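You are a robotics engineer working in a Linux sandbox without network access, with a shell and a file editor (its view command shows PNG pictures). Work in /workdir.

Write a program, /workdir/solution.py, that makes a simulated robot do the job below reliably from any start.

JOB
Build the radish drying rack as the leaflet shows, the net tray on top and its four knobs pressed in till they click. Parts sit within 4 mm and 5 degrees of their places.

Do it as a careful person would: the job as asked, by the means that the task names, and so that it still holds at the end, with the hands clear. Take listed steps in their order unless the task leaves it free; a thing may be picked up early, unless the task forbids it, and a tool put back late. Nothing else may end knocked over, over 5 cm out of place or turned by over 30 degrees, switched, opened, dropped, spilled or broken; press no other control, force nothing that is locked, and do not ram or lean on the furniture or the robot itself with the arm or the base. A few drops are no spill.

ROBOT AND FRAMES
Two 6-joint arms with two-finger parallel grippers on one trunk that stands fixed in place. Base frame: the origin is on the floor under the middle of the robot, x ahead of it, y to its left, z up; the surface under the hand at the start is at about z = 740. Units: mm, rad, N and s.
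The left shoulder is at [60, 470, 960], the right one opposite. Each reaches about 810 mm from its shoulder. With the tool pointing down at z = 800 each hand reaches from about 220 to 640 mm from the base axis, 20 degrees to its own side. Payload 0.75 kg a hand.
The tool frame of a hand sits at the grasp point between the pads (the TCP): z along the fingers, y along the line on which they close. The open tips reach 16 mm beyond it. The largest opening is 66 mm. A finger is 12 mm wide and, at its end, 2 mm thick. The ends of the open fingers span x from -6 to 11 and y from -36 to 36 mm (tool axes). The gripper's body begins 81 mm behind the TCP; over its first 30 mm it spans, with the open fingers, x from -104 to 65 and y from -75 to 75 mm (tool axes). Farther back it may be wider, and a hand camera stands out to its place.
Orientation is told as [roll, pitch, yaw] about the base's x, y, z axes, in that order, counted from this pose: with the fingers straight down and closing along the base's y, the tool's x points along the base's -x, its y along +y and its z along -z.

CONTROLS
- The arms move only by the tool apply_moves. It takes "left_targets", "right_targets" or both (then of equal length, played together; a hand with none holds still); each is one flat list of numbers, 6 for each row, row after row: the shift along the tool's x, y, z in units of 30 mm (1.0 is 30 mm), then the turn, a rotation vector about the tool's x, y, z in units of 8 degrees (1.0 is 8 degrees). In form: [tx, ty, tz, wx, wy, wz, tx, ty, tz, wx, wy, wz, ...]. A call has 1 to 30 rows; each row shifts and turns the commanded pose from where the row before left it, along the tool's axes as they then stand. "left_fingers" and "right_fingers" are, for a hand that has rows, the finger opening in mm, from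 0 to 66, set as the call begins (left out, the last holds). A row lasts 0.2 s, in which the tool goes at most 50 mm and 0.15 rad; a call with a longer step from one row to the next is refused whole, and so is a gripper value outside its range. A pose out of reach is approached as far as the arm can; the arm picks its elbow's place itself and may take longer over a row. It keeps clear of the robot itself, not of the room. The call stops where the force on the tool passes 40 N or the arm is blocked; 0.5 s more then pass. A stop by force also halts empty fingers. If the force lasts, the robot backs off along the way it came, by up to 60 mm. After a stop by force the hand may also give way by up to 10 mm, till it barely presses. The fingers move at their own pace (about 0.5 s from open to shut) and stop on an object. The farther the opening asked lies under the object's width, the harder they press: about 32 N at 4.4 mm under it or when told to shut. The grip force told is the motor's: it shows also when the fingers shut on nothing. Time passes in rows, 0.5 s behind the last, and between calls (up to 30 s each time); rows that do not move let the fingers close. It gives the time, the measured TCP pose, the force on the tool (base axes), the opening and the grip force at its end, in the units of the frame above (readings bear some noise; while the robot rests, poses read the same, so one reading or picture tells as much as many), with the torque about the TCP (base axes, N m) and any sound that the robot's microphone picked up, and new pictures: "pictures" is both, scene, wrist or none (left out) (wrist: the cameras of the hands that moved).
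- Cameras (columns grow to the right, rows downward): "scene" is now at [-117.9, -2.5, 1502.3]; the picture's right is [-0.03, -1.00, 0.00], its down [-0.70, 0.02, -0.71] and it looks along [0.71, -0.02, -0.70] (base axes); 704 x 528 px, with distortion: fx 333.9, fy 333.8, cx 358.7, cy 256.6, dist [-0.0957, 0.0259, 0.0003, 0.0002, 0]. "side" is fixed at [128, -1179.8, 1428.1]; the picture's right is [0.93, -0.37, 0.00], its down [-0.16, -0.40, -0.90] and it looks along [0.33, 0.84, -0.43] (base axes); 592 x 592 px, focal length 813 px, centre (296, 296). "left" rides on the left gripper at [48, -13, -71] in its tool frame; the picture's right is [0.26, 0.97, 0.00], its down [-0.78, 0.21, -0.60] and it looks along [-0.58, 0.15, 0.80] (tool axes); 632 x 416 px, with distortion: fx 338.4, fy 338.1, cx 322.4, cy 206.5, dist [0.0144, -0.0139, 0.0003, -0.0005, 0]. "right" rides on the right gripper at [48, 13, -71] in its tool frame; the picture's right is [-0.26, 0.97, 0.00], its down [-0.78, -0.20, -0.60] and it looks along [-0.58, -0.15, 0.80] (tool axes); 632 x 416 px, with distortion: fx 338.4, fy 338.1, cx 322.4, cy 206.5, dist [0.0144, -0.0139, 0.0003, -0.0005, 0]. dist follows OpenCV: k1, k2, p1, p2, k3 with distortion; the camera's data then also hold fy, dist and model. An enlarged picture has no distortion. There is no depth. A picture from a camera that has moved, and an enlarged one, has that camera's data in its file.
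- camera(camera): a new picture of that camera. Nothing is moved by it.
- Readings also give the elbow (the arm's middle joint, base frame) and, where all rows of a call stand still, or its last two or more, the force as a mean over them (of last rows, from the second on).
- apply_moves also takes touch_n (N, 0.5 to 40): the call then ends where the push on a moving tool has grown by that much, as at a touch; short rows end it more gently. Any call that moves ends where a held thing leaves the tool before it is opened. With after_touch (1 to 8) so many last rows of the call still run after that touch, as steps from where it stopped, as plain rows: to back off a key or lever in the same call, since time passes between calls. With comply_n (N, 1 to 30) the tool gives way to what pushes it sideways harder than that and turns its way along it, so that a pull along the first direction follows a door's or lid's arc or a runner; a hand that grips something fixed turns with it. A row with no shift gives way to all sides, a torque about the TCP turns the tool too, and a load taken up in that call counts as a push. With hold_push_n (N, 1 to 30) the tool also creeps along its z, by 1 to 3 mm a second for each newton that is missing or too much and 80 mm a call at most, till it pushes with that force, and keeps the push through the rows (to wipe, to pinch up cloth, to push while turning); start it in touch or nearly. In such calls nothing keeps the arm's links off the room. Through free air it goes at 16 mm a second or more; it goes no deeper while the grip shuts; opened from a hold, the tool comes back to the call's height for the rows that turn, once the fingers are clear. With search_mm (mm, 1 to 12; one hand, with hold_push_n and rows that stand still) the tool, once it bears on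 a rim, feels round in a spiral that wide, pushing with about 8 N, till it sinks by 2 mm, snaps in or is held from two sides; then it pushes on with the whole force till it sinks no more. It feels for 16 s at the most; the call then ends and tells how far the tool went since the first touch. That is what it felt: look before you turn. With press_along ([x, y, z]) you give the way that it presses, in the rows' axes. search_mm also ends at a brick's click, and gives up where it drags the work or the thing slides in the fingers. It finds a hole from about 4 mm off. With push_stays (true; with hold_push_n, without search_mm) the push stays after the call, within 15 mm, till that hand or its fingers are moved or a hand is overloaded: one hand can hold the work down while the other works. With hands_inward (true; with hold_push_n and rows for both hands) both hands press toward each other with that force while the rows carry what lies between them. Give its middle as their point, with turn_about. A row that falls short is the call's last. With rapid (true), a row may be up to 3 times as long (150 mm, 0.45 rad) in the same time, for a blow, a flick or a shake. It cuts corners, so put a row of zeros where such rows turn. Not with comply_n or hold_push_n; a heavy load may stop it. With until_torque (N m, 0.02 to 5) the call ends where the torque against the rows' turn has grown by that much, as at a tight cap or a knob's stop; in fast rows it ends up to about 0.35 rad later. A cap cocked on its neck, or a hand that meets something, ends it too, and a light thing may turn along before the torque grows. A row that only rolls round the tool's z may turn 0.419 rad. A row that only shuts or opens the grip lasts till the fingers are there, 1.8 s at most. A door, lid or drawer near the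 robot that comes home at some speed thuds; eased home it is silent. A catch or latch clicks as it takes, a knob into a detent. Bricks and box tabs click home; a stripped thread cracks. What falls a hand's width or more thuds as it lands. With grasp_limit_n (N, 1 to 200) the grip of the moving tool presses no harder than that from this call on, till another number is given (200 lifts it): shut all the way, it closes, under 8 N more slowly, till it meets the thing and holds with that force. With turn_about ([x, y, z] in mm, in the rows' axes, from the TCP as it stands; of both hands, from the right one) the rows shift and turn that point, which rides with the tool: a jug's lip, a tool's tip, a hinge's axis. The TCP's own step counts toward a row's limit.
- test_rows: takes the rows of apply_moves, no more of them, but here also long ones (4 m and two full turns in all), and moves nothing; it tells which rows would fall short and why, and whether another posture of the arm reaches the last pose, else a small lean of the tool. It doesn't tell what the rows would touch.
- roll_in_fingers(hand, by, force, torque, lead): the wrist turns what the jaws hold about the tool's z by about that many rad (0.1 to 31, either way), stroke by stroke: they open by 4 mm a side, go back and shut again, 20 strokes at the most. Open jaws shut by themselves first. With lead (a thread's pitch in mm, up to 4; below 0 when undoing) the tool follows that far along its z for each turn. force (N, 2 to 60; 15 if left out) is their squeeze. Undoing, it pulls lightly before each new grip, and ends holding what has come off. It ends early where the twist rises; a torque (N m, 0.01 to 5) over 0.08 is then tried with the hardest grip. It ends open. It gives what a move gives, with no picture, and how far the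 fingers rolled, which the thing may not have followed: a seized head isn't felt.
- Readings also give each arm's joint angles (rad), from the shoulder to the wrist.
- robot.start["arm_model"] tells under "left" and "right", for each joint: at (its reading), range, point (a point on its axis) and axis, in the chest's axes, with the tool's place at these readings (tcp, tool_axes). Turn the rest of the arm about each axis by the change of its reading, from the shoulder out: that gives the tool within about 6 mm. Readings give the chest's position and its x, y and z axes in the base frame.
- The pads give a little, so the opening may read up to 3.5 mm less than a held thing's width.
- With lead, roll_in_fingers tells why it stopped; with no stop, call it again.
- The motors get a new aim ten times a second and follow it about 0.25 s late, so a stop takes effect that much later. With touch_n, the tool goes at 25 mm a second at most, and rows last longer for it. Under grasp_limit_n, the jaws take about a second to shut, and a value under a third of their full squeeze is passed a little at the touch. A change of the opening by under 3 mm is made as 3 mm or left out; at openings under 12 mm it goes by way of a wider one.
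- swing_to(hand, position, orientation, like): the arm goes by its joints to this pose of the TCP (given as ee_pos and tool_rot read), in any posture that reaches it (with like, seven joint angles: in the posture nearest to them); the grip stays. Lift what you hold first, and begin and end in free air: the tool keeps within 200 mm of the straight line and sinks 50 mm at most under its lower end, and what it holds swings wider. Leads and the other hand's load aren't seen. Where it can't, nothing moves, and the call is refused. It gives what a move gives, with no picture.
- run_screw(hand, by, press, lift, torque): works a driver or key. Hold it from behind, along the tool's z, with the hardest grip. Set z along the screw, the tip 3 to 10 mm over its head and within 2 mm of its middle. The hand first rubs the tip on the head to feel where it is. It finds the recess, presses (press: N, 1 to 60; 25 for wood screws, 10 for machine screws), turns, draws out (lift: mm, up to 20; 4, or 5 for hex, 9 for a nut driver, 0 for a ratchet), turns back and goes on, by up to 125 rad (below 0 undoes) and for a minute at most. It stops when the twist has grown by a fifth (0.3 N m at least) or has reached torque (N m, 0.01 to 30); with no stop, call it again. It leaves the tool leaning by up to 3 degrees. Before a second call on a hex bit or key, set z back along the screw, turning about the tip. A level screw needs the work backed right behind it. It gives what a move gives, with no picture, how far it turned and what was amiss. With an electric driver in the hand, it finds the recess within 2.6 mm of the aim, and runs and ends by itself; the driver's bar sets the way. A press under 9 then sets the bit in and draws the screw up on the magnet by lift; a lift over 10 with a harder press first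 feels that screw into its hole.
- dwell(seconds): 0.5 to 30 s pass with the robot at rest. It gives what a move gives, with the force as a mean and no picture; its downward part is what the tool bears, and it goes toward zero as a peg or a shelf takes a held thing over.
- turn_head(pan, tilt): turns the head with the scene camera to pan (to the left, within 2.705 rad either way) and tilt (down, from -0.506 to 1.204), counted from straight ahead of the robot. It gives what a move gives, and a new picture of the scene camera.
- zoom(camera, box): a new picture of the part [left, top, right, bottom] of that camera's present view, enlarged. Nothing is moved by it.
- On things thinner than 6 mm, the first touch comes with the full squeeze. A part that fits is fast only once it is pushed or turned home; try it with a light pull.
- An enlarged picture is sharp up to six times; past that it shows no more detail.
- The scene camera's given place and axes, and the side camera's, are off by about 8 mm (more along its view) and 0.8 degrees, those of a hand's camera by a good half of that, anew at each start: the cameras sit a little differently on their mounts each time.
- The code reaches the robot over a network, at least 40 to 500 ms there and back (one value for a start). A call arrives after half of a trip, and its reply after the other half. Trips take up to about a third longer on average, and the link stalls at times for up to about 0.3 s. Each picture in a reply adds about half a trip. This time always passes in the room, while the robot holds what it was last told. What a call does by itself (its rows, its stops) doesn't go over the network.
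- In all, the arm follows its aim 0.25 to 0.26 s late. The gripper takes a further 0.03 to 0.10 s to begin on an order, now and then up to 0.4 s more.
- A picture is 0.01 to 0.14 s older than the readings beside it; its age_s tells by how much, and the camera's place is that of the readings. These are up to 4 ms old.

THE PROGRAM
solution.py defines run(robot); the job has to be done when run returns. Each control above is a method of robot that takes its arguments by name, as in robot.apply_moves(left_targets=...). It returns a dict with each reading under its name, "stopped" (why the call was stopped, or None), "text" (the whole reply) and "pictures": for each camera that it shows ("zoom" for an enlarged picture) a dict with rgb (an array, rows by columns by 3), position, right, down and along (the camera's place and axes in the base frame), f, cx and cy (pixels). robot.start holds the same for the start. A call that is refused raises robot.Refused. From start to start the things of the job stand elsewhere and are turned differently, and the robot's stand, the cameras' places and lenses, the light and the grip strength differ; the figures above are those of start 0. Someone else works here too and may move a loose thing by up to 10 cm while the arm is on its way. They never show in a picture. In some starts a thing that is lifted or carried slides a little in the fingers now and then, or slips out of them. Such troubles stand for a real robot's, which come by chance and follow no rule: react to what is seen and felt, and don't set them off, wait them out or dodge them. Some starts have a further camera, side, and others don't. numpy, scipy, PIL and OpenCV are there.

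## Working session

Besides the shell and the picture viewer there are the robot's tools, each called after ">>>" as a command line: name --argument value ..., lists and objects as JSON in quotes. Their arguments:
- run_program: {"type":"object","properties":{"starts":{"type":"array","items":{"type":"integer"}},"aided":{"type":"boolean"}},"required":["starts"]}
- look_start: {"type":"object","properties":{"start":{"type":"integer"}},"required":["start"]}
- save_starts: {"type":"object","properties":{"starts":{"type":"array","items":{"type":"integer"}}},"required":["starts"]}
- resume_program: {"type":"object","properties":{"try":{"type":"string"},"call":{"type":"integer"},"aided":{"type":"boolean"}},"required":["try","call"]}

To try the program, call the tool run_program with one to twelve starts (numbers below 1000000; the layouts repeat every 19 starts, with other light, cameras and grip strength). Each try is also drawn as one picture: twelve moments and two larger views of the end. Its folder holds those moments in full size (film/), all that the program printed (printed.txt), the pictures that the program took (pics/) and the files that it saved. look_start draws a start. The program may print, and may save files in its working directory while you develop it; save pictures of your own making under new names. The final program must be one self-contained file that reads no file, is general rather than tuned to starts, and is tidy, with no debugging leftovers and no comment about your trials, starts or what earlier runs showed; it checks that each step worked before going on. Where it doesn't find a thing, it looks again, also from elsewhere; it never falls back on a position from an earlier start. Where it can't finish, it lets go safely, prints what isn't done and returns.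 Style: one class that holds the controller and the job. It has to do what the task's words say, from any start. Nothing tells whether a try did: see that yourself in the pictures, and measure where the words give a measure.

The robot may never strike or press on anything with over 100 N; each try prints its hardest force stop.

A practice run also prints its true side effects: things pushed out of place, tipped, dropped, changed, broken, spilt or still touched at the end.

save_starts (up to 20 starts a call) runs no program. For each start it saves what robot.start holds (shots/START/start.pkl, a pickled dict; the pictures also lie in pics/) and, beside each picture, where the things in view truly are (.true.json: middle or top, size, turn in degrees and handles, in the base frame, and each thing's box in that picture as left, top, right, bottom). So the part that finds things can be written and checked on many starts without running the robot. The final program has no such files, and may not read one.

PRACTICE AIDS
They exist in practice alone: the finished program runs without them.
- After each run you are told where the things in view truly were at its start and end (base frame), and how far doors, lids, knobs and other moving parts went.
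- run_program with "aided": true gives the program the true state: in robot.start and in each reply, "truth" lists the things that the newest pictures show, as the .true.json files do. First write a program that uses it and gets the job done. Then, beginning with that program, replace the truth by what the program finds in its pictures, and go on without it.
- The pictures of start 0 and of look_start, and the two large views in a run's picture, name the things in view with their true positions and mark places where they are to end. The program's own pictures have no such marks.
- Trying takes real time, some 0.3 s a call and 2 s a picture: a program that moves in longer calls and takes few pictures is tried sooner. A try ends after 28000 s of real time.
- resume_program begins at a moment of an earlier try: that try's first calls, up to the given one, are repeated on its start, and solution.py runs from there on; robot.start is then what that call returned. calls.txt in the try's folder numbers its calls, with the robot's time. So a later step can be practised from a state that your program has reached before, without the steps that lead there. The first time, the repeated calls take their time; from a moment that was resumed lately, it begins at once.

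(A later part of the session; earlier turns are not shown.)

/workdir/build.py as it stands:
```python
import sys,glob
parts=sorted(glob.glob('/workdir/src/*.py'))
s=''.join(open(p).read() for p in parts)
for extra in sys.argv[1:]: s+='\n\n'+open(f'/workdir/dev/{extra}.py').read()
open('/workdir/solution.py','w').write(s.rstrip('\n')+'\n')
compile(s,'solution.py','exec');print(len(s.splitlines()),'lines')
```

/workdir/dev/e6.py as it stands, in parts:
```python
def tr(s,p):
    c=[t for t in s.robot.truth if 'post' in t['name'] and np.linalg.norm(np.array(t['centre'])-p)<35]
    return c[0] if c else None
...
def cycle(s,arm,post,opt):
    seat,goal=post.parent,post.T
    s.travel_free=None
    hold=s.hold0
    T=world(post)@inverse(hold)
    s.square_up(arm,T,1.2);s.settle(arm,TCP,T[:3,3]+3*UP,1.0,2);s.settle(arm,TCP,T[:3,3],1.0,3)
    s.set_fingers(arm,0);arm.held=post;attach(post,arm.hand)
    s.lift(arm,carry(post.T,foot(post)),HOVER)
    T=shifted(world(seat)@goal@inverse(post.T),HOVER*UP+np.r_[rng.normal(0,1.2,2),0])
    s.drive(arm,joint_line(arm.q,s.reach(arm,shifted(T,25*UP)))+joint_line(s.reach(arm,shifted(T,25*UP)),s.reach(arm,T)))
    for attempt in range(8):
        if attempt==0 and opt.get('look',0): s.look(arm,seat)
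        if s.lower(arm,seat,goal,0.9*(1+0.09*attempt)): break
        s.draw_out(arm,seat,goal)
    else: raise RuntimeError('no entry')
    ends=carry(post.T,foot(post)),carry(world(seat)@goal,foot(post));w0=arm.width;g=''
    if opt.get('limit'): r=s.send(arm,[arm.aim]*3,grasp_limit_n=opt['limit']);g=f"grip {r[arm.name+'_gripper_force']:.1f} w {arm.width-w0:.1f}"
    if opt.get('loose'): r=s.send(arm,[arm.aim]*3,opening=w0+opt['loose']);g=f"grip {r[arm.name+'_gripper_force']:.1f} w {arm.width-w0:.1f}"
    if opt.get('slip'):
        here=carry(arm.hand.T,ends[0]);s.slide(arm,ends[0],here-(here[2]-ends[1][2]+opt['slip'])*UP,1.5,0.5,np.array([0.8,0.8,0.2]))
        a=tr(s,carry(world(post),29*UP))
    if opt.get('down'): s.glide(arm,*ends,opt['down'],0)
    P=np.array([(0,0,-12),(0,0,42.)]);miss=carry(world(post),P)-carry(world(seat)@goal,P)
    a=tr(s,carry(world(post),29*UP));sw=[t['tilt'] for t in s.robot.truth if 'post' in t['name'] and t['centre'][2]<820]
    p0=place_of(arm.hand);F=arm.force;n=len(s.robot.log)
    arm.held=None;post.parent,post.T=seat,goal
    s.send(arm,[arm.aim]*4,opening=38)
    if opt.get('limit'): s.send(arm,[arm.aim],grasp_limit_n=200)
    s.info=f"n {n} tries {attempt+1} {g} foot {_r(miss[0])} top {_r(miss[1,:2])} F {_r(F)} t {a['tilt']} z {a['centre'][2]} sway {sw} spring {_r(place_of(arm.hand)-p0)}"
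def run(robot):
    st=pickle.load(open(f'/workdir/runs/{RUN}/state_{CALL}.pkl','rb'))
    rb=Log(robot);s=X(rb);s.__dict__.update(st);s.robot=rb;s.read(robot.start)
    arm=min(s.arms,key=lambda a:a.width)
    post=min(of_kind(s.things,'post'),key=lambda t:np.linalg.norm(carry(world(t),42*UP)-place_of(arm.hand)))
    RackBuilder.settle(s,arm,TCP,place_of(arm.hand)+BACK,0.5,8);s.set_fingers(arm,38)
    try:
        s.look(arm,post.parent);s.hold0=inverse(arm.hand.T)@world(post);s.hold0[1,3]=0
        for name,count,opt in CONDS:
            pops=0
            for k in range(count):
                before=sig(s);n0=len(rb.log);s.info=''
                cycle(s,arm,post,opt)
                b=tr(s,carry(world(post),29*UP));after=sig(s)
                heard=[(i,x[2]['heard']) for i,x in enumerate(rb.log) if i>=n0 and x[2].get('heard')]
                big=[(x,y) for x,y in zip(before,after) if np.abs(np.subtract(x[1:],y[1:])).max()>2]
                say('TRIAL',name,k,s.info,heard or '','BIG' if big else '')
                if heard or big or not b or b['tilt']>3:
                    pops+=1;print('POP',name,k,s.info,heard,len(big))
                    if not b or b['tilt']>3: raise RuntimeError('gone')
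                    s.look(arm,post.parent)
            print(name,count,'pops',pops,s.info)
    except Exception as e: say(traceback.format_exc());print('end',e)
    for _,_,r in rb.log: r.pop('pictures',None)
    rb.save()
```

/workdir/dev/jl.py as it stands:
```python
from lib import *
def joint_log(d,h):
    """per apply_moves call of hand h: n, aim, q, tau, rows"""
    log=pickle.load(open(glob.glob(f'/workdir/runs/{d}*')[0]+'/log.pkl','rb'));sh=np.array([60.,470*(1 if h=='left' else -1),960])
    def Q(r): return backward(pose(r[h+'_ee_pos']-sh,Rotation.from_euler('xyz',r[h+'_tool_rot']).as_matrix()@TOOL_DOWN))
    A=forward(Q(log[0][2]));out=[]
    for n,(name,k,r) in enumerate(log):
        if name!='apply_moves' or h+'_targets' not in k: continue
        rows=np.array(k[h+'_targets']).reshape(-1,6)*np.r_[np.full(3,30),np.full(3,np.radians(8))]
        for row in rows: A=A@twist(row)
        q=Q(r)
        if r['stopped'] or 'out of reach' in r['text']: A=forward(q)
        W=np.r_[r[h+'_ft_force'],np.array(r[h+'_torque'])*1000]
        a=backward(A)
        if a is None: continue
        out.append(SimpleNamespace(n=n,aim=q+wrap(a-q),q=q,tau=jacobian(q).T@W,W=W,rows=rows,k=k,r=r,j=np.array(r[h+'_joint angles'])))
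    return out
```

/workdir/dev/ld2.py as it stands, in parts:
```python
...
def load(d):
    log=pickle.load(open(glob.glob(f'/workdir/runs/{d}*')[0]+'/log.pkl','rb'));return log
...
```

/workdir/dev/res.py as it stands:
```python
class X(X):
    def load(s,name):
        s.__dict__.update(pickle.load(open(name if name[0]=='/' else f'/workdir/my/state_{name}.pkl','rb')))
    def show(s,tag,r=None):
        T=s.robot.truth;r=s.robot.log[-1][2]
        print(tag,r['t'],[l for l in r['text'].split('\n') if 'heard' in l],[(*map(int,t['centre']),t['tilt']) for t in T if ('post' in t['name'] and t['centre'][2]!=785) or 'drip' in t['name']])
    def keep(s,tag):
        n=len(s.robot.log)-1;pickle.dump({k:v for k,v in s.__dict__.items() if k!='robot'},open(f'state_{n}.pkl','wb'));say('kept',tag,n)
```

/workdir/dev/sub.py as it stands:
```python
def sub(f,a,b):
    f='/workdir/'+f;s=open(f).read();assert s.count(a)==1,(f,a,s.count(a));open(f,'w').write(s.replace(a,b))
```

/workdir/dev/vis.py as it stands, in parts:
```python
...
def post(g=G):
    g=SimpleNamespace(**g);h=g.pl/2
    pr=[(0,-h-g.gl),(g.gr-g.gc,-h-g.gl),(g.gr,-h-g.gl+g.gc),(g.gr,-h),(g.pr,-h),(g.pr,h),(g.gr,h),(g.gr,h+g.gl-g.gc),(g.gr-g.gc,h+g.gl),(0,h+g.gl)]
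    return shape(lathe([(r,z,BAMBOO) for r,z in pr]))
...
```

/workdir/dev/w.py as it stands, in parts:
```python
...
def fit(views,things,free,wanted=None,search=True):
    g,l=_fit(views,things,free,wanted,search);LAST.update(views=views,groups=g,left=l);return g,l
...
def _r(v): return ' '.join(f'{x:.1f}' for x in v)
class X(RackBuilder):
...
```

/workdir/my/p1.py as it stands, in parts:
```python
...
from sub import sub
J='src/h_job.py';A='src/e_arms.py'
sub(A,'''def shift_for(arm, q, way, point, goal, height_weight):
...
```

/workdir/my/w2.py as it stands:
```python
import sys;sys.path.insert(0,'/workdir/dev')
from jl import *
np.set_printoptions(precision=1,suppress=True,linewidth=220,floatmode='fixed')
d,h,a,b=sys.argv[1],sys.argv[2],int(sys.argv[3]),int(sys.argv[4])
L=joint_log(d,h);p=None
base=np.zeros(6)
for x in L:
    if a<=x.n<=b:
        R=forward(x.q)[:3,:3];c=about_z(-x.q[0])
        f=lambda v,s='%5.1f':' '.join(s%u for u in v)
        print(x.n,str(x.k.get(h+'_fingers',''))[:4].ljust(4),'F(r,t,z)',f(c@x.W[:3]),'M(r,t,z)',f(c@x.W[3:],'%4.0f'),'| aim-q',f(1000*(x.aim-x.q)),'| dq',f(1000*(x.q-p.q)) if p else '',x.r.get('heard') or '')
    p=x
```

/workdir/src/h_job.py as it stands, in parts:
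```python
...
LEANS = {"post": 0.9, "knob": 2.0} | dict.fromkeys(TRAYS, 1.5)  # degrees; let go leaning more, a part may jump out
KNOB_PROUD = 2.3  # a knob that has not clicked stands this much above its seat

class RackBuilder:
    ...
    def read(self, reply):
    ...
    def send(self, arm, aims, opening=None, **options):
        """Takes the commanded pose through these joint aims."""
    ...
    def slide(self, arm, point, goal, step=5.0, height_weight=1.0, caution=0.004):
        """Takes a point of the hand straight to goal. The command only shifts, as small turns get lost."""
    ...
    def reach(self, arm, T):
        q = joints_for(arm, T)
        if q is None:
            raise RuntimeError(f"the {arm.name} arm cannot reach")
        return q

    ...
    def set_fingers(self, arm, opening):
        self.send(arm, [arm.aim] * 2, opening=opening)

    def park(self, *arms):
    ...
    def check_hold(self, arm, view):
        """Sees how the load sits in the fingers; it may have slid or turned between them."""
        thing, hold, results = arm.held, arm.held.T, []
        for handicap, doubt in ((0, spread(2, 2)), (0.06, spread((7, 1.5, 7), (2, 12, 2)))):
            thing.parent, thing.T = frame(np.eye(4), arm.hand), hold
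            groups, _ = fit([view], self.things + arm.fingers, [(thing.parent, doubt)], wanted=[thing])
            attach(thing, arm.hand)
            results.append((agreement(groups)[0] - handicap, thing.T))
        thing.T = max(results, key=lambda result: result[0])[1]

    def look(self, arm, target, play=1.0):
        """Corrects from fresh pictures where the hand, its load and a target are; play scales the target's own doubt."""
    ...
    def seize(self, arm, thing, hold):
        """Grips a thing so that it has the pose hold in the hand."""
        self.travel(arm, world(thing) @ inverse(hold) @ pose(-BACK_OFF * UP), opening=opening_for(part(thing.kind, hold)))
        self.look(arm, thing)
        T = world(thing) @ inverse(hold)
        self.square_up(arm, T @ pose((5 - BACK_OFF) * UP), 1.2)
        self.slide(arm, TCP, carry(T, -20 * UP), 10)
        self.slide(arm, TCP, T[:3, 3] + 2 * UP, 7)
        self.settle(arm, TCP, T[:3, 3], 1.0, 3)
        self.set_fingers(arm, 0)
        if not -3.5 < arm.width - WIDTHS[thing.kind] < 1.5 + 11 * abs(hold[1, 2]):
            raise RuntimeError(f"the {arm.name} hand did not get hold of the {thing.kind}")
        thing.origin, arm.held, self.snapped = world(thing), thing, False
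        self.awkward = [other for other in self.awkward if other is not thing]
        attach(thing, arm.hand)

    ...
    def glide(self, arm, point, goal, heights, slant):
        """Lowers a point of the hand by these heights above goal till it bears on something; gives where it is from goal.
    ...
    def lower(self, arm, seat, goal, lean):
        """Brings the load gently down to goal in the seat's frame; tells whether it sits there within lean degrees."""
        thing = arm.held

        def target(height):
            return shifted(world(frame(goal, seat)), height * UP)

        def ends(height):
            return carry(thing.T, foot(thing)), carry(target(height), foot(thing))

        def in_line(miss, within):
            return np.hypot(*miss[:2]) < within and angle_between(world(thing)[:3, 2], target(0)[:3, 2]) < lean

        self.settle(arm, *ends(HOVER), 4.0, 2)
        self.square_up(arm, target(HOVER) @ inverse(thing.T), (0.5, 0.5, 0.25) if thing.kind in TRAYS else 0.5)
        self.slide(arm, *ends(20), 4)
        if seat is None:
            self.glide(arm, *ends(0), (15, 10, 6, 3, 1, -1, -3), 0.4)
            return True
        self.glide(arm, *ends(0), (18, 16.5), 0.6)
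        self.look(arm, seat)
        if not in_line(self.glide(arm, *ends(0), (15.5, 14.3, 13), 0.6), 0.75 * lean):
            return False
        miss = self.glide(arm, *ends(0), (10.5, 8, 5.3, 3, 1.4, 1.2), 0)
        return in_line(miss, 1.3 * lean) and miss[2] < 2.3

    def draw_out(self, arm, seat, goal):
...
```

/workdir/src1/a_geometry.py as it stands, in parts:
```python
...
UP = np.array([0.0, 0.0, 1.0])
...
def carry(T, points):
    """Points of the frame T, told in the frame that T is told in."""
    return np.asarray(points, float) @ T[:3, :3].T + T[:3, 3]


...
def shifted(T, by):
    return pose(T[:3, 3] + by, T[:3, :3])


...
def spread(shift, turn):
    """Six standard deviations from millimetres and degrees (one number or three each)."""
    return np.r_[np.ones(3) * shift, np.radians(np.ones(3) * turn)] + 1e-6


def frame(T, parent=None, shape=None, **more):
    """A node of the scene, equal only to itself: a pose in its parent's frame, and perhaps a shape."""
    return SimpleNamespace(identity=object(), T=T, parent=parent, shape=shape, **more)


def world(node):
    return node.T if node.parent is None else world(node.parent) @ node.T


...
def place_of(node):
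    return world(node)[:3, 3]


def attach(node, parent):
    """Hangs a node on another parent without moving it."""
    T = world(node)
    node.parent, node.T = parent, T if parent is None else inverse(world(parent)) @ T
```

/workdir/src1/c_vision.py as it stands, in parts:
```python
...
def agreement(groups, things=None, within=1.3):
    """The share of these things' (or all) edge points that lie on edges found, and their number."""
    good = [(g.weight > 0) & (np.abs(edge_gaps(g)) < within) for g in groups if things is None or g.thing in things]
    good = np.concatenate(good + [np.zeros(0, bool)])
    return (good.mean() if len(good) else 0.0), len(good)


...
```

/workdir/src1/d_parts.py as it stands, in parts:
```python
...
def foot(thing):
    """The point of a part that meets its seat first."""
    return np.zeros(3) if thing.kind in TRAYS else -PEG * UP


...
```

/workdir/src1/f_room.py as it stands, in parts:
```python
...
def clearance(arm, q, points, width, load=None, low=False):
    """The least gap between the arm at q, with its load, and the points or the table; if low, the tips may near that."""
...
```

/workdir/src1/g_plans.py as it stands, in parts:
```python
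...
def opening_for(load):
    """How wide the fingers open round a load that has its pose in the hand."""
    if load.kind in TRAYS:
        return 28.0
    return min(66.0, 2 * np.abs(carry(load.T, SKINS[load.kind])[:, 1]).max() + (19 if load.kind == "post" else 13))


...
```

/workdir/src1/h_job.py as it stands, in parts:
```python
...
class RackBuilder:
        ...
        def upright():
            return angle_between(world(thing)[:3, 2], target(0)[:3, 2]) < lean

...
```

View /workdir/runs/058_start83/fit_0660_slatted_tray.jpg

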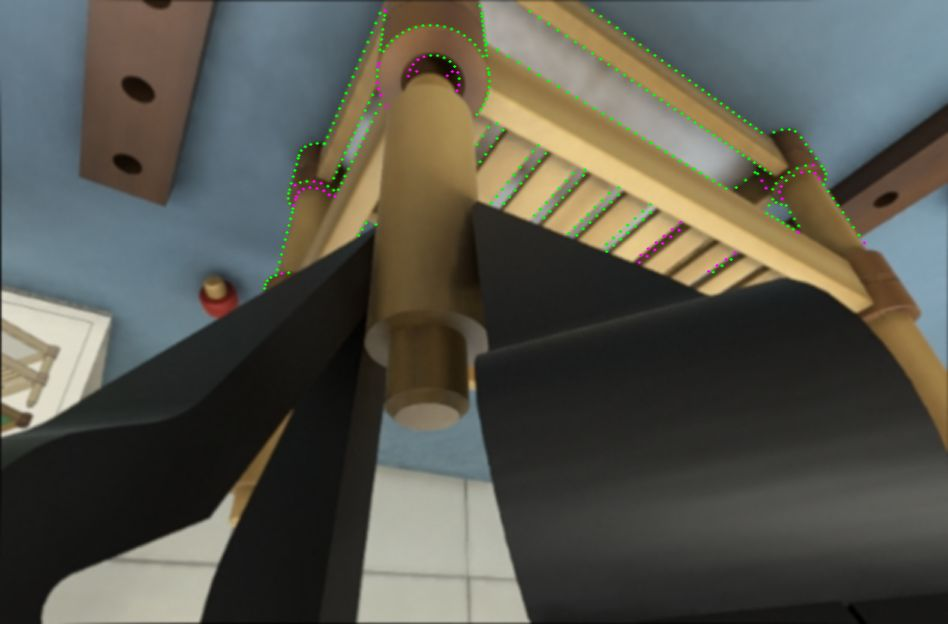

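```bash
cd /workdir && python - <<'E'
import sys;sys.path.insert(0,'dev')
from sub import sub
sub('src/h_job.py','''        for handicap, doubt in ((0, spread(2, 2)), (0.06, spread((7, 1.5, 7), (2, 12, 2)))):
            thing.parent, thing.T = frame(np.eye(4), arm.hand), hold
            groups, _ = fit([view], self.things + arm.fingers, [(thing.parent, doubt)], wanted=[thing])
            attach(thing, arm.hand)
            results.append((agreement(groups)[0] - handicap, thing.T))
        thing.T = max(results, key=lambda result: result[0])[1]
''','''        for handicap, doubt in ((0, thing.doubt), (0.05, FRESH_HOLD), (0.1, spread((7, 1.5, 7), (2, 12, 2)))):
            thing.parent, thing.T = frame(np.eye(4), arm.hand), hold
            groups, left = fit([view], self.things + arm.fingers, [(thing.parent, doubt)], wanted=[thing])
            attach(thing, arm.hand)
            results.append((agreement(groups)[0] - handicap, thing.T, left[0] + spread(0.2, 0.2)))
        _, thing.T, thing.doubt = max(results, key=lambda result: result[0])
''')
sub('src/h_job.py','''KNOB_PROUD =''','''FRESH_HOLD = spread(2, 2)  # how well it is known where a part lies in the fingers that have just shut on it
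KNOB_PROUD =''')
sub('src/h_job.py','thing.origin, arm.held, self.snapped = world(thing), thing, False','thing.origin, thing.doubt, arm.held, self.snapped = world(thing), FRESH_HOLD, thing, False')
sub('src/h_job.py','''        miss = self.glide(arm, *ends(0), (10.5, 8, 5.3, 3, 1.4, 1.2), 0)
        return in_line(miss, 1.3 * lean) and miss[2] < 2.3
''','''        miss = self.glide(arm, *ends(0), (10.5, 8, 5.3), 0)
        if not in_line(miss, 1.3 * lean) or miss[2] > 7:
            return False
        if thing.kind == "post":
            self.stroke(arm, miss[2])
            return True
        return self.glide(arm, *ends(0), (3, 1.5, 0.5, -0.5, -1.5), 0)[2] < 2.3

    def stroke(self, arm, height):
        """Slides a light grip down a post that hangs in its socket; that seats it and stands it upright."""
        points, grip = self.points(arm.held), carry(arm.held.T, 35 * UP)
        for length in (14, 10, 6, 3):
            shift = -(height + length) * UP
            if clearance(arm, self.reach(arm, shifted(arm.hand.T, shift)), points, opening_for(arm.held)) > 3:
                break
        self.send(arm, [arm.aim] * 2, grasp_limit_n=1)
        self.slide(arm, grip, carry(arm.hand.T, grip) + shift, 1.5, 0.5, np.array([0.8, 0.8, 0.2]))
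''')
sub('src/h_job.py','''        self.send(arm, [arm.aim] * 2, opening=opening)
''','''        self.send(arm, [arm.aim] * 2, opening=opening, **({} if opening else {"grasp_limit_n": 200}))
''')
s=open('dev/e6.py').read()
a=s.index("    ends=carry(post.T,foot(post))");b=s.index("    P=np.array")
s=s[:a]+"    g=s.pre\n"+s[b:]
s=s.replace("    if opt.get('limit'): s.send(arm,[arm.aim],grasp_limit_n=200)\n","")
s=s.replace("arm.held=post;attach(post,arm.hand)","arm.held=post;attach(post,arm.hand);post.doubt=FRESH_HOLD")
s=s.replace("        if attempt==0 and opt.get('look',0): s.look(arm,seat)","        if attempt==0: s.look(arm,seat)")
s=s.replace("0.9*(1+0.09*attempt)","opt.get('lean',1.1)*(1+0.09*attempt)")
s=s.replace("def run(robot):","""class X(X):
    def stroke(s,arm,h):
        a=tr(s,carry(world(arm.held),29*UP));p=place_of(arm.hand);super().stroke(arm,h)
        s.pre=f"t0 {a['tilt']} went {_r(place_of(arm.hand)-p)}"
def run(robot):""")
s=s.replace("    a=tr(s,carry(world(post),29*UP));sw","    a=tr(s,carry(world(seat)@goal,29*UP));sw")
open('dev/e6.py','w').write(s)
E
cat > dev/cfg6.py <<'E'
SEED,RUN,CALL=2,'044_start83',471
BACK=np.array([-1.2,-1.2,0.9])
CONDS=[('stroke',30,{})]
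E
python build.py dbg w e6; cat dev/e6.py | head -30
```

```text
2142 lines
def tr(s,p):
    c=[t for t in s.robot.truth if 'post' in t['name'] and np.linalg.norm(np.array(t['centre'])-p)<35]
    return c[0] if c else None
def sig(s):
    return [(t['name'][:4],*t['centre'],t['tilt']) for t in s.robot.truth if 'tray' in t['name'] or 'post' in t['name']]
exec(open('/workdir/dev/cfg6.py').read())
rng=np.random.default_rng(SEED)
def cycle(s,arm,post,opt):
    seat,goal=post.parent,post.T
    s.travel_free=None
    hold=s.hold0
    T=world(post)@inverse(hold)
    s.square_up(arm,T,1.2);s.settle(arm,TCP,T[:3,3]+3*UP,1.0,2);s.settle(arm,TCP,T[:3,3],1.0,3)
    s.set_fingers(arm,0);arm.held=post;attach(post,arm.hand);post.doubt=FRESH_HOLD
    s.lift(arm,carry(post.T,foot(post)),HOVER)
    T=shifted(world(seat)@goal@inverse(post.T),HOVER*UP+np.r_[rng.normal(0,1.2,2),0])
    s.drive(arm,joint_line(arm.q,s.reach(arm,shifted(T,25*UP)))+joint_line(s.reach(arm,shifted(T,25*UP)),s.reach(arm,T)))
    for attempt in range(8):
        if attempt==0: s.look(arm,seat)
        if s.lower(arm,seat,goal,opt.get('lean',1.1)*(1+0.09*attempt)): break
        s.draw_out(arm,seat,goal)
    else: raise RuntimeError('no entry')
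    g=s.pre
    P=np.array([(0,0,-12),(0,0,42.)]);miss=carry(world(post),P)-carry(world(seat)@goal,P)
    a=tr(s,carry(world(seat)@goal,29*UP));sw=[t['tilt'] for t in s.robot.truth if 'post' in t['name'] and t['centre'][2]<820]
    p0=place_of(arm.hand);F=arm.force;n=len(s.robot.log)
    arm.held=None;post.parent,post.T=seat,goal
    s.send(arm,[arm.aim]*4,opening=38)
    s.info=f"n {n} tries {attempt+1} {g} foot {_r(miss[0])} top {_r(miss[1,:2])} F {_r(F)} t {a['tilt']} z {a['centre'][2]} sway {sw} spring {_r(place_of(arm.hand)-p0)}"
class X(X):
```

>>> resume_program --try "044_start83" --call 471 --aided true

```text
start 83: the program ran to its end; ended at 1595 s after 829 calls; force stops 0; side effects: rack post4 on the floor; picture: runs/059_start83/film.png
truly, at the start (base frame, mm): drip tray middle [499.0, 20.0, 756.0], turned -73.0 degrees; slatted tray middle [492.0, 481.0, 756.0], turned -138.0 degrees; net tray middle [548.0, -322.0, 756.0], turned 175.0 degrees; bamboo post middle [428.0, 212.0, 785.0], turned -85.0 degrees; bamboo post middle [436.0, -167.0, 785.0], turned -90.0 degrees; bamboo post middle [476.0, 216.0, 785.0], turned -85.0 degrees; bamboo post middle [484.0, -167.0, 785.0], turned -90.0 degrees; bamboo post middle [523.0, 220.0, 785.0], turned -85.0 degrees; bamboo post middle [532.0, -167.0, 785.0], turned -90.0 degrees; bamboo post middle [571.0, 224.0, 785.0], turned -85.0 degrees; bamboo post middle [580.0, -167.0, 785.0], turned -90.0 degrees; corner knob middle [349.0, 36.0, 752.0], turned -54.0 degrees; corner knob middle [311.0, -253.0, 752.0], turned 125.0 degrees; corner knob middle [342.0, 265.0, 752.0], turned 12.0 degrees; corner knob middle [677.0, -108.0, 752.0], turned -157.0 degrees; peg board middle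 [460.0, -167.0, 748.0], turned -90.0 degrees
truly, at the end (base frame, mm): drip tray middle [470.0, 27.0, 756.0], turned -88.0 degrees; slatted tray middle [470.0, 27.0, 846.0], turned 92.0 degrees; net tray middle [548.0, -322.0, 756.0], turned 175.0 degrees; bamboo post middle [534.0, 139.0, 801.0], turned -89.0 degrees; bamboo post middle [405.0, -85.0, 801.0], turned -84.0 degrees; bamboo post middle [398.0, 134.0, 801.0], turned -119.0 degrees; bamboo post middle [532.0, -531.0, 750.0], turned 180.0 degrees; bamboo post middle [49.0, -335.0, 10.0], turned 11.0 degrees; bamboo post middle [398.0, -81.0, 895.0], turned -59.0 degrees; bamboo post middle [112.0, 167.0, 55.0], turned 2.0 degrees; bamboo post middle [542.0, -81.0, 801.0], turned -83.0 degrees; corner knob middle [452.0, -537.0, 752.0], turned 90.0 degrees; corner knob middle [311.0, -253.0, 752.0], turned 125.0 degrees; corner knob middle [342.0, 265.0, 752.0], turned 12.0 degrees; corner knob middle [677.0, -108.0, 752.0], turned -157.0 degrees; peg board middle [460.0, -168.0, 748.0], turned -90.0 degrees
POP stroke 3 n 245 tries 3 t0 2 went 1.0 0.6 -18.7 foot 1.3 1.3 -13.0 top 1.3 1.3 F 0.5 0.3 3.1 t 1 z 891.0 sway [0, 0, 0, 90, 90, 0] spring -1.1 -1.0 -3.1 [(203, 'thud, thud'), (204, 'thud, thud, thud, thud')] 3
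POP stroke 6 n 416 tries 1 t0 0 went 1.1 1.0 -16.6 foot 1.8 1.5 -12.1 top 2.0 0.9 F -0.1 0.5 3.1 t 0 z 891.0 sway [0, 0, 0, 90, 90, 90, 0] spring -1.5 -0.3 -3.6 [(414, 'thud, thud')] 1
POP stroke 18 n 829 tries 2 t0 2 went 1.3 0.5 -17.2 foot 1.0 1.3 -11.8 top 0.7 0.5 F -0.3 -0.8 3.6 t 2 z 891.0 sway [0, 0, 0, 90, 90, 90, 0] spring -0.4 -0.8 -2.2 [] 1
end gone
```

```bash
cd /workdir && grep TRIAL runs/059_start83/dbg.txt; grep -n -B14 -A3 "HEARD" runs/059_start83/dbg.txt | cut -c1-200 | head -70
```

```text
TRIAL stroke 0 n 61 tries 4 t0 2 went 0.9 1.6 -19.8 foot 0.8 1.4 -13.5 top -0.1 0.3 F 1.3 -1.2 2.9 t 0 z 891.0 sway [0, 0, 0, 0] spring -1.0 -0.6 -3.3  
TRIAL stroke 1 n 137 tries 5 t0 0 went 0.9 0.6 -16.0 foot 0.9 1.1 -10.9 top 1.0 0.7 F -0.5 -0.2 2.6 t 0 z 891.0 sway [0, 0, 0, 0] spring -0.3 -1.2 -2.5  
TRIAL stroke 2 n 198 tries 4 t0 2 went 1.4 1.1 -17.3 foot 1.8 1.6 -11.3 top 1.7 1.3 F 0.1 -0.3 3.6 t 1 z 891.0 sway [0, 0, 0, 0] spring -0.8 -1.0 -5.1  
TRIAL stroke 3 n 245 tries 3 t0 2 went 1.0 0.6 -18.7 foot 1.3 1.3 -13.0 top 1.3 1.3 F 0.5 0.3 3.1 t 1 z 891.0 sway [0, 0, 0, 90, 90, 0] spring -1.1 -1.0 -3.1 [(203, 'thud, thud'), (204, 'thud, thud, thud, thud')] BIG
TRIAL stroke 4 n 342 tries 6 t0 1 went 1.4 1.1 -17.3 foot 1.9 0.7 -11.3 top 1.3 0.1 F 0.8 0.0 2.8 t 0 z 891.0 sway [0, 0, 0, 90, 90, 0] spring -1.3 -1.2 -3.9  
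TRIAL stroke 5 n 390 tries 3 t0 1 went 0.6 0.0 -14.8 foot 1.3 1.1 -10.4 top 0.5 0.4 F 1.0 0.0 4.5 t 0 z 891.0 sway [0, 0, 0, 90, 90, 0] spring -0.9 -0.8 -3.9  
TRIAL stroke 6 n 416 tries 1 t0 0 went 1.1 1.0 -16.6 foot 1.8 1.5 -12.1 top 2.0 0.9 F -0.1 0.5 3.1 t 0 z 891.0 sway [0, 0, 0, 90, 90, 90, 0] spring -1.5 -0.3 -3.6 [(414, 'thud, thud')] BIG
TRIAL stroke 7 n 455 tries 2 t0 3 went 2.4 2.2 -15.9 foot 2.9 3.2 -11.0 top 3.1 2.9 F -0.3 -0.1 4.3 t 0 z 891.0 sway [0, 0, 0, 90, 90, 90, 0] spring -0.5 -0.8 -2.8  
TRIAL stroke 8 n 506 tries 3 t0 1 went 0.6 0.6 -14.9 foot 1.1 1.6 -9.9 top 1.1 1.0 F 1.0 0.3 3.2 t 1 z 891.0 sway [0, 0, 0, 90, 90, 90, 0] spring -0.6 -1.1 -4.2  
TRIAL stroke 9 n 542 tries 2 t0 0 went 0.2 0.8 -13.9 foot 0.7 1.8 -10.2 top 0.7 1.2 F 0.5 0.3 3.4 t 0 z 891.0 sway [0, 0, 0, 90, 90, 90, 0] spring -0.6 -0.5 -3.8  
TRIAL stroke 10 n 581 tries 2 t0 2 went 0.1 -0.2 -27.5 foot 0.4 0.2 -21.6 top -0.5 -0.4 F 0.0 -0.1 3.9 t 1 z 891.0 sway [0, 0, 0, 90, 90, 90, 0] spring -0.8 -0.6 -3.2  
TRIAL stroke 11 n 604 tries 1 t0 0 went 0.8 1.0 -15.6 foot 1.7 2.0 -11.1 top 1.5 1.7 F 0.8 0.3 3.4 t 0 z 891.0 sway [0, 0, 0, 90, 90, 90, 0] spring -0.9 -1.3 -4.3  
TRIAL stroke 12 n 630 tries 1 t0 2 went 1.8 1.7 -17.2 foot 1.7 2.2 -11.3 top 1.4 1.4 F 0.0 0.2 3.5 t 0 z 891.0 sway [0, 0, 0, 90, 90, 90, 0] spring -0.1 -1.3 -3.1  
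TRIAL stroke 13 n 669 tries 2 t0 1 went 1.4 0.9 -18.5 foot 1.7 1.4 -12.4 top 0.8 0.4 F 0.0 -1.6 3.8 t 0 z 891.0 sway [0, 0, 0, 90, 90, 90, 0] spring -0.7 -1.0 -3.7  
TRIAL stroke 14 n 707 tries 2 t0 0 went 1.0 0.6 -16.7 foot 2.0 1.1 -11.2 top 2.0 0.8 F 0.2 -0.1 4.1 t 0 z 891.0 sway [0, 0, 0, 90, 90, 90, 0] spring -0.5 -0.7 -2.8  
TRIAL stroke 15 n 741 tries 2 t0 4 went 0.9 0.4 -16.5 foot 1.6 1.4 -11.3 top 1.3 0.7 F 1.0 0.1 3.2 t 1 z 891.0 sway [0, 0, 0, 90, 90, 90, 0] spring -0.7 -0.8 -3.8  
TRIAL stroke 16 n 769 tries 1 t0 2 went 1.8 0.8 -15.6 foot 2.5 1.9 -10.8 top 1.4 1.0 F 0.4 -0.2 4.3 t 1 z 891.0 sway [0, 0, 0, 90, 90, 90, 0] spring -0.8 -0.8 -4.1  
TRIAL stroke 17 n 792 tries 1 t0 2 went 0.8 0.7 -15.7 foot 0.9 1.6 -10.3 top -0.1 0.7 F 0.6 -0.4 3.6 t 1 z 891.0 sway [0, 0, 0, 90, 90, 90, 0] spring -0.5 -0.9 -3.5  
TRIAL stroke 18 n 829 tries 2 t0 2 went 1.3 0.5 -17.2 foot 1.0 1.3 -11.8 top 0.7 0.5 F -0.3 -0.8 3.6 t 2 z 891.0 sway [0, 0, 0, 90, 90, 90, 0] spring -0.4 -0.8 -2.2  BIG
106-[180 920s]     glide n=3 from 0.1 0.5 17.7 to 1.3 0.8 13.8 F 0.8 -0.2 1.3
107-[180 920s]   lower False 1.1 0.2 13.8 0.8 -1.2 -0.5
108-[182 922s]     lift n=2 0.0 -0.1 11.3 F -0.9 0.1 -1.7
109-[184 924s]     settle z=135.1 n=2 off 0.3 -1.0 0.8 F 0.6 0.9 -1.9
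110-[185 925s]     square n=1 off 0.3 -0.2 -0.3
111-[188 928s]     glide n=2 from -0.6 -0.0 19.2 to -0.1 0.9 17.7 F 0.7 0.3 1.2
112-[189 928s]   look r slatted tray rel 0.0 0.1 0.4 moved -0.0 -0.1 0.0 a=0.85/204 all=0.86/395  hold 0.1 -0.0 -0.3 -0.1 -0.1 0.1 a=0.30/37
113-[192 931s]     glide n=3 from -0.2 0.7 17.6 to 0.5 0.6 13.5 F -0.7 0.7 0.8
114-[195 934s]     glide n=3 from 0.5 0.6 13.5 to 0.1 -0.0 6.0 F -0.6 0.5 2.4
115-[197 938s]   lower True 2.2 1.0 -11.3 0.3 -0.2 0.4
116-TRIAL stroke 2 n 198 tries 4 t0 2 went 1.4 1.1 -17.3 foot 1.8 1.6 -11.3 top 1.7 1.3 F 0.1 -0.3 3.6 t 1 z 891.0 sway [0, 0, 0, 0] spring -0.8 -1.0 -5.1  
117-[199 941s]     square n=1 off -0.1 0.1 -0.1
118-[201 943s]     settle z=170.9 n=2 off -0.1 -0.6 -0.4 F -0.7 -1.2 -1.4
119-[202 944s]     settle z=167.9 n=1 off 0.1 0.7 1.0 F 0.8 1.2 0.4
120:[203 945s] HEARD thud, thud
121-[203 945s]   grip 17.4
122:[204 946s] HEARD thud, thud, thud, thud
123-[206 949s]     lift n=3 0.6 0.2 27.1 F 2.0 2.4 -0.3
124-[208 950s]   look r slatted tray rel 0.1 1.6 1.1 moved -0.4 0.9 -0.1 a=0.83/263 all=0.86/445  hold 0.7 0.3 0.6 -0.6 -2.7 0.2 a=0.38/40
125-[209 952s]     settle z=135.1 n=1 off 0.2 0.0 -0.1 F -2.1 -1.7 0.1
--
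227-[389 1131s]   lower True 1.4 0.7 -10.4 0.4 -1.0 -0.2
228-TRIAL stroke 5 n 390 tries 3 t0 1 went 0.6 0.0 -14.8 foot 1.3 1.1 -10.4 top 0.5 0.4 F 1.0 0.0 4.5 t 0 z 891.0 sway [0, 0, 0, 90, 90, 0] spring -0.9 -0.8 -3.9  
229-[391 1134s]     square n=1 off 0.3 -0.5 -0.3
230-[393 1136s]     settle z=171.7 n=2 off 0.2 0.6 0.9 F -0.8 0.1 -0.6
231-[395 1137s]     settle z=168.7 n=2 off 0.1 -0.3 0.5 F 1.4 1.5 0.1
232-[396 1138s]   grip 17.4
233-[399 1142s]     lift n=3 -0.6 -0.5 24.1 F 0.2 0.4 -1.3
234-[401 1144s]   look r slatted tray rel -0.4 0.3 1.0 moved -0.1 -0.2 -0.0 a=0.84/243 all=0.86/426  hold -0.2 0.3 -0.3 0.0 0.4 -0.0 a=0.53/34
235-[403 1146s]     settle z=136.1 n=2 off 0.7 -0.8 -1.7 F -0.6 -0.9 0.9
236-[404 1147s]     square n=1 off -0.0 -0.5 -0.1
237-[407 1149s]     glide n=2 from 1.2 1.0 21.8 to -0.0 -0.7 16.6 F 0.9 0.7 1.8
238-[408 1150s]   look r slatted tray rel 0.2 0.5 0.8 moved -0.2 0.5 0.0 a=0.87/190 all=0.88/388  hold 0.1 -0.1 -0.1 -0.1 -0.0 0.1 a=0.27/41
239-[410 1152s]     glide n=2 from -0.4 -1.2 15.8 to 0.6 -0.1 12.2 F -0.9 0.4 -0.4
240-[413 1155s]     glide n=3 from 0.6 -0.1 12.2 to 0.6 0.3 4.5 F -0.6 0.3 0.7
241:[414 1156s] HEARD thud, thud
242-[415 1159s]   lower True 2.3 0.9 -12.0 0.7 0.0 -0.0
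243-TRIAL stroke 6 n 416 tries 1 t0 0 went 1.1 1.0 -16.6 foot 1.8 1.5 -12.1 top 2.0 0.9 F -0.1 0.5 3.1 t 0 z 891.0 sway [0, 0, 0, 90, 90, 90, 0] spring -1.5 -0.3 -3.6 [(414, 'thud, thud')] BIG
244-[417 1162s]   look r slatted tray rel 0.2 0.5 0.4 moved 0.2 0.2 -0.0 a=0.81/250 all=0.79/581 
```

```bash
cd /workdir && cat > my/t5.py <<'E'
import pickle,sys,glob
import numpy as np
D=glob.glob(f'/workdir/runs/{sys.argv[1]}*')[0];L=pickle.load(open(D+'/log.pkl','rb'))
a,b=int(sys.argv[2]),int(sys.argv[3]);last=None
for i in range(a,b+1):
    n,k,r=L[i];T=r.get('truth')
    if not T: continue
    row=[f"{t['name'][-4:]} {t['centre'][0]:.0f},{t['centre'][1]:.0f},{t['centre'][2]:.0f} t{t['tilt']} y{t['turn']:.0f}" if 'turn' in t else str(t) for t in T if 'post' in t['name'] or 'slat' in t['name'] or 'drip' in t['name']]
    ch=[x for x in row if not last or x not in last]
    print(i,r.get('t'),{kk:v for kk,v in k.items() if 'targets' not in kk},r.get('heard') or '',' | '.join(ch));last=row
E
python -c "
import pickle;L=pickle.load(open('/workdir/runs/059_start83/log.pkl','rb'));print(L[200][2]['truth'][3])"
```

```text
{'name': 'bamboo post', 'centre': [535.0, 137.0, 801.0], 'size': [19.0, 19.0, 82.0], 'yaw': -88.0, 'tilt': 0, 'foot_top_z': [760.0, 842.0]}
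```

```bash
cd /workdir && sed -i "s/t\['turn'\]/t['yaw']/; s/'turn' in t/'yaw' in t/" my/t5.py && python my/t5.py 059 195 206; echo; python my/t5.py 059 408 418; echo; python my/t5.py 059 822 829; python my/w2.py 059_start83 right 408 417
```

```text
195 933.9 {}  tray 470,25,756 t0 y-88 | tray 470,25,846 t0 y92 | post 535,137,801 t0 y-88 | post 405,-87,801 t0 y-74 | post 399,133,801 t0 y-103 | post 541,-83,891 t0 y-88 | post 535,137,891 t0 y-88 | post 405,-87,896 t2 y-57 | post 399,133,891 t0 y-74 | post 541,-83,801 t0 y-74
196 934.9 {'grasp_limit_n': 1}  post 399,133,801 t0 y-104 | post 404,-88,893 t2 y-57
197 938.4 {}  post 405,-87,891 t1 y-57
198 940.0 {'right_fingers': 38}  post 406,-87,891 t0 y-57
199 941.3 {}  
200 942.1 {}  
201 943.0 {}  
202 943.8 {}  
203 945.1 {'grasp_limit_n': 200, 'right_fingers': 0} thud, thud tray 470,26,756 t0 y-88 | tray 470,26,846 t0 y92 | post 534,139,801 t0 y-89 | post 405,-86,801 t0 y-105 | post 398,134,801 t0 y-118 | post 538,-74,895 t12 y-118 | post 79,-75,189 t166 y-106 | post 405,-86,892 t1 y-58 | post 273,129,807 t99 y-175 | post 541,-81,801 t0 y-79
204 946.1 {} thud, thud, thud, thud post 49,-335,10 t90 y11 | post 405,-85,898 t1 y-58 | post 112,167,55 t90 y2
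205 947.1 {}  post 406,-85,903 t0 y-58
206 948.6 {}  post 406,-85,919 t0 y-58

408 1150.1 {'pictures': 'wrist'}  tray 470,26,756 t0 y-88 | tray 470,27,846 t0 y92 | post 534,139,801 t0 y-89 | post 405,-86,801 t0 y-105 | post 398,134,801 t0 y-118 | post 538,-76,894 t10 y-118 | post 49,-335,10 t90 y11 | post 405,-87,907 t0 y-59 | post 112,167,55 t90 y2 | post 541,-81,801 t0 y-79
409 1151.4 {}  post 405,-86,906 t0 y-59
410 1152.2 {}  post 406,-86,903 t0 y-59
411 1153.0 {}  post 406,-85,901 t1 y-59
412 1153.9 {}  post 406,-85,900 t1 y-59
413 1154.7 {}  tray 470,27,756 t0 y-88 | post 534,139,801 t0 y-87 | post 405,-85,801 t0 y-99 | post 541,-84,892 t5 y-118 | post 406,-85,895 t0 y-59 | post 541,-81,801 t0 y-81
414 1155.8 {'grasp_limit_n': 1} thud, thud post 534,139,801 t0 y-89 | post 405,-85,801 t0 y-89 | post 398,135,801 t0 y-118 | post 532,-531,750 t90 y180 | post 541,-81,801 t0 y-82
415 1159.0 {}  post 534,140,801 t0 y-89 | post 406,-85,891 t0 y-58
416 1160.7 {'right_fingers': 38}  
417 1161.5 {'pictures': 'wrist'}  
418 1163.0 {}  

822 1585.2 {}  tray 470,27,756 t0 y-88 | tray 470,28,846 t0 y92 | post 534,139,801 t0 y-89 | post 405,-85,801 t0 y-90 | post 398,135,801 t0 y-118 | post 532,-531,750 t90 y180 | post 49,-335,10 t90 y11 | post 404,-83,905 t2 y-58 | post 112,167,55 t90 y2 | post 541,-81,801 t0 y-83
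823 1586.1 {}  post 404,-83,904 t1 y-58
824 1586.9 {}  post 404,-83,902 t1 y-58
825 1587.8 {}  post 404,-84,898 t2 y-58
826 1588.6 {}  post 404,-84,896 t2 y-58
827 1589.6 {'grasp_limit_n': 1}  
828 1592.9 {}  post 405,-84,891 t2 y-58
829 1594.5 {'right_fingers': 38}  tray 470,27,846 t0 y92 | post 405,-85,801 t0 y-84 | post 398,134,801 t0 y-119 | post 398,-81,895 t14 y-59 | post 542,-81,801 t0 y-83
408      F(r,t,z)   0.3   0.1  -0.2 M(r,t,z)  -33   65   20 | aim-q  -3.7 -21.1  17.2   0.7  -0.1  -5.5 | dq   0.6   0.2   1.7  -0.2  -2.0   0.7 
409      F(r,t,z)   0.1  -0.0   1.0 M(r,t,z)  -20   50  -10 | aim-q  -3.9 -18.1  18.0   1.1  -2.8  -7.0 | dq   0.7   1.0  -0.8  -0.5  -1.3   1.9 
410      F(r,t,z)  -0.3   0.9  -0.4 M(r,t,z)  -33   65   50 | aim-q  -2.8 -19.9  18.3   0.7  -1.4  -5.7 | dq  -0.5   6.7   1.1   0.3  -7.8  -0.9 
411      F(r,t,z)   0.5   1.0   1.1 M(r,t,z)    1   42   10 | aim-q  -2.3 -20.2  18.8   0.5   0.4  -5.0 | dq  -0.5   2.3   2.3   0.3  -6.6  -0.8 
412      F(r,t,z)   0.4  -1.4   2.7 M(r,t,z)  -25  100   20 | aim-q  -2.6 -18.5  19.8   0.7  -2.3  -5.5 | dq   0.3   1.4   3.4  -0.0  -4.8   0.2 
413      F(r,t,z)  -0.2   0.6   0.7 M(r,t,z)  -11   85   20 | aim-q  -3.1 -20.1  20.3   0.9  -3.1  -6.1 | dq   0.5   6.2   5.5   0.0  -9.7   0.2 
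414      F(r,t,z)  -0.3  -0.4   0.5 M(r,t,z)   10   77   20 | aim-q  -3.1 -20.7  19.5   0.8  -1.7  -6.0 | dq   0.0   0.6   0.8   0.0  -1.4  -0.1 thud, thud
415      F(r,t,z)   0.3   0.4   3.1 M(r,t,z)  -27   43  -20 | aim-q  -2.2 -19.6  25.4   0.0  -3.7  -6.7 | dq  -0.8  22.5  21.9   2.1 -49.3  -1.3 
416 38   F(r,t,z)   0.9  -0.5   1.6 M(r,t,z)   38   77    0 | aim-q  -2.9 -22.8  18.3  -3.8   2.4  -4.6 | dq   0.6   3.1   7.1   3.8  -6.2  -2.0 
417      F(r,t,z)  -0.4  -0.1   1.7 M(r,t,z)    1   42  -10 | aim-q  -2.7 -24.3  20.8  -3.7  -1.5  -4.7 | dq  -0.1   1.6  -2.5  -0.1   4.0   0.0 
```

```bash
cd /workdir && for d in runs/043* runs/044*; do echo $d $(grep -E "MOVE|left (OK|NOT)" $d/dbg.txt | awk '/MOVE/{k=$4} /left (OK|NOT)/{if(k=="post") printf "%s%s ", ($4=="OK"?"":"!"),$NF}'); done; grep -E "MOVE post|hold " runs/044_start81/dbg.txt | head -40 | cut -c1-170
```

```text
runs/043_start76
runs/043_start77 0.3 0.5 0.3 0.4 0.4 0.2
runs/043_start78 0.5 0.8 0.5 0.7 0.5 0.1 0.5
runs/043_start79 0.8 0.6 1.2 0.8 0.1 0.7 0.2
runs/044_start80 0.6 0.4 0.6 0.5 0.1 0.4 0.3 0.3
runs/044_start81 0.5 0.3 0.0 1.2 0.3 0.5 0.3
runs/044_start82 0.5 0.9 0.4 0.4 0.5 0.4
runs/044_start83 0.6 0.8 0.2 0.8 0.3 0.2
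runs/044_start84 0.5 0.4 0.3 0.6 0.2 0.8 0.2 1.3
runs/044_start85 0.4 0.2 0.4 0.6 0.2 0.4
runs/044_start86 0.8 0.1 0.3 0.4 0.5 1.0 0.2 0.5
runs/044_start87 0.6 0.5 0.5 0.4 0.6 0.3 0.4
[57 191s]   look r   hold -0.1 -0.1 0.9 0.0 -0.2 0.4 a=0.79/103
[59 198s]   look r   hold -0.3 -0.1 0.4 0.0 0.1 0.3 a=0.73/105
[90 273s]   look l   hold 0.4 0.2 -0.9 -0.0 0.1 0.0 a=0.82/130
[93 283s]   look l   hold 0.1 0.0 -0.1 0.0 -0.0 -0.1 a=0.84/131
[122 347s]   look l   hold 2.2 0.1 -2.0 0.0 0.8 -0.2 a=0.81/113
[125 361s]   look l   hold 0.0 -0.1 -0.0 0.0 -0.0 -0.1 a=0.79/111
[157 445s] MOVE post 427.4 255.2 756.0 -> 511.5 138.5 772.0 left cost 1.1 tilt-in-hand 10
[168 470s]   look l   hold 0.1 0.1 -0.1 -0.0 0.1 0.0 a=0.82/84
[170 476s]   look l drip tray rel -0.2 -0.6 1.1 moved -1.0 -0.2 0.0 a=0.91/146 all=0.91/146  hold 0.1 -0.0 -0.0 0.0 -0.0 -0.0 a=0.76/98
[173 479s]   look l drip tray rel 0.9 -0.0 1.9 moved 0.3 -0.1 0.0 a=0.90/124 all=0.90/124  hold -0.0 -0.0 0.0 -0.0 0.0 0.0 a=0.71/94
[185 492s]   look l drip tray rel 0.0 0.1 0.1 moved 0.1 0.2 -0.0 a=0.95/114 all=0.95/114  hold 0.0 0.0 -0.1 -0.0 -0.0 0.0 a=0.54/96
[188 496s] MOVE post 474.6 249.3 756.0 -> 374.8 137.1 772.0 left cost 1.0 tilt-in-hand 10
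[200 513s]   look l   hold -0.1 -0.0 -0.7 0.5 -0.1 -0.1 a=0.82/83
[202 517s]   look l drip tray rel 0.5 0.0 0.5 moved 0.1 0.1 0.0 a=0.93/206 all=0.91/212  hold 0.0 -0.0 0.0 -0.0 -0.0 0.0 a=0.71/72
[206 522s]   look l drip tray rel 0.4 0.0 0.4 moved -0.1 0.0 -0.0 a=0.90/187 all=0.90/187  hold 0.0 -0.0 -0.1 -0.1 -0.0 0.0 a=0.59/83
[212 528s]   look l drip tray rel -0.0 -0.1 -0.2 moved 0.1 -0.1 0.0 a=0.93/157 all=0.93/157  hold 0.0 -0.0 -0.1 -0.1 0.2 0.0 a=0.46/87
[215 532s] MOVE post 452.1 -165.7 756.0 -> 513.0 -81.2 772.0 right cost 0.9 tilt-in-hand 18
[228 558s]   look r   hold 0.7 -0.5 0.5 -0.1 0.4 0.1 a=0.69/86
[230 564s]   look r drip tray rel -0.3 -1.2 -0.5 moved -0.5 -1.1 0.0 a=0.93/162 all=0.93/162  hold -0.3 -0.1 0.3 -0.1 0.3 0.1 a=0.67/100
[237 572s]   look r drip tray rel -0.1 0.0 -0.1 moved -0.4 -0.2 -0.0 a=0.87/151 all=0.87/151  hold -0.1 -0.1 0.1 -0.1 0.2 0.0 a=0.65/98
[242 577s]   look r drip tray rel 0.2 -0.1 -0.3 moved 0.3 -0.1 0.0 a=0.91/129 all=0.91/129  hold -0.1 -0.1 0.1 0.0 -0.1 -0.0 a=0.43/90
[247 584s]   look r drip tray rel -0.3 0.2 -1.7 moved -0.4 0.4 -0.0 a=0.93/161 all=0.93/161  hold -0.3 -0.1 0.1 0.1 -0.3 -0.0 a=0.67/99
[256 593s]   look r drip tray rel 0.4 -0.1 -0.1 moved 0.2 -0.1 0.0 a=0.91/151 all=0.91/151  hold 0.1 0.0 0.0 0.0 -0.0 -0.0 a=0.67/96
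[263 601s]   look r drip tray rel -0.4 -0.5 -0.2 moved -0.3 -0.4 -0.0 a=0.89/126 all=0.89/126  hold -0.0 -0.0 0.0 0.1 -0.0 -0.0 a=0.47/80
[266 606s] MOVE post 499.8 -167.2 756.0 -> 375.4 -83.3 772.0 right cost 0.8 tilt-in-hand 18
[277 621s]   look r   hold 0.2 -0.3 0.4 -0.2 0.2 0.1 a=0.62/91
[279 625s]   look r drip tray rel 0.1 -0.5 -0.7 moved -0.1 -0.8 -0.0 a=0.94/208 all=0.94/208  hold -0.3 -0.2 0.5 -0.0 0.4 0.0 a=0.53/81
[288 634s]   look r drip tray rel 0.3 0.2 -0.4 moved 0.1 0.2 0.0 a=0.91/181 all=0.91/181  hold -0.3 -0.1 0.4 -0.2 0.3 0.1 a=0.57/79
[295 642s]   look r drip tray rel 0.2 -0.0 -0.1 moved 0.2 0.1 0.0 a=0.93/151 all=0.93/151  hold -0.1 -0.1 0.0 -0.0 0.0 0.0 a=0.38/81
[300 648s]   look r drip tray rel 0.3 0.3 -1.6 moved -0.0 0.3 0.0 a=0.94/217 all=0.94/217  hold -0.5 -0.1 0.4 -0.0 -0.4 0.0 a=0.72/90
[305 654s]   look r drip tray rel 0.3 -0.3 -0.7 moved 0.0 0.2 0.0 a=0.92/192 all=0.92/192  hold 0.0 -0.1 0.1 -0.1 0.4 0.0 a=0.71/86
[313 662s]   look r drip tray rel 0.1 -0.8 -0.1 moved -0.1 -0.5 -0.0 a=0.92/159 all=0.92/159  hold -0.1 0.0 -0.1 0.0 -0.0 -0.0 a=0.39/79
[330 700s]   look l   hold -0.1 0.6 0.7 0.3 -0.2 -0.1 a=0.99/310
[333 707s]   look l drip tray rel -1.1 -0.1 1.0 moved -0.8 -0.1 -0.0 a=0.93/419 all=0.84/1292  hold -0.1 0.1 0.2 0.1 0.1 -0.1 a=0.97/276
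[340 714s]   look l drip tray rel 0.4 0.2 0.3 moved 0.5 0.2 0.0 a=0.96/392 all=0.84/1240  hold 0.1 -0.1 -0.2 0.2 0.1 0.0 a=0.97/252
[356 730s]   look l drip tray rel -0.3 -0.2 0.1 moved -0.1 -0.2 -0.0 a=0.98/374 all=0.85/1208  hold 0.0 0.0 0.0 -0.1 -0.1 0.0 a=0.98/246
[364 746s] MOVE post 522.5 242.6 756.0 -> 512.3 137.5 862.0 left cost 0.8 tilt-in-hand 18
[376 771s]   look l   hold 0.2 0.3 -0.3 0.0 -0.0 -0.0 a=0.90/88
[378 776s]   look l slatted tray rel -0.8 -0.1 -0.1 moved -1.0 -0.1 0.0 a=0.83/301 all=0.82/317  hold 0.0 -0.0 0.0 0.1 -0.0 -0.0 a=0.75/103
[384 783s]   look l slatted tray rel 0.4 -0.3 0.4 moved 0.2 -0.2 0.0 a=0.86/259 all=0.85/278  hold -0.0 -0.0 -0.0 -0.0 -0.0 0.0 a=0.75/100
```

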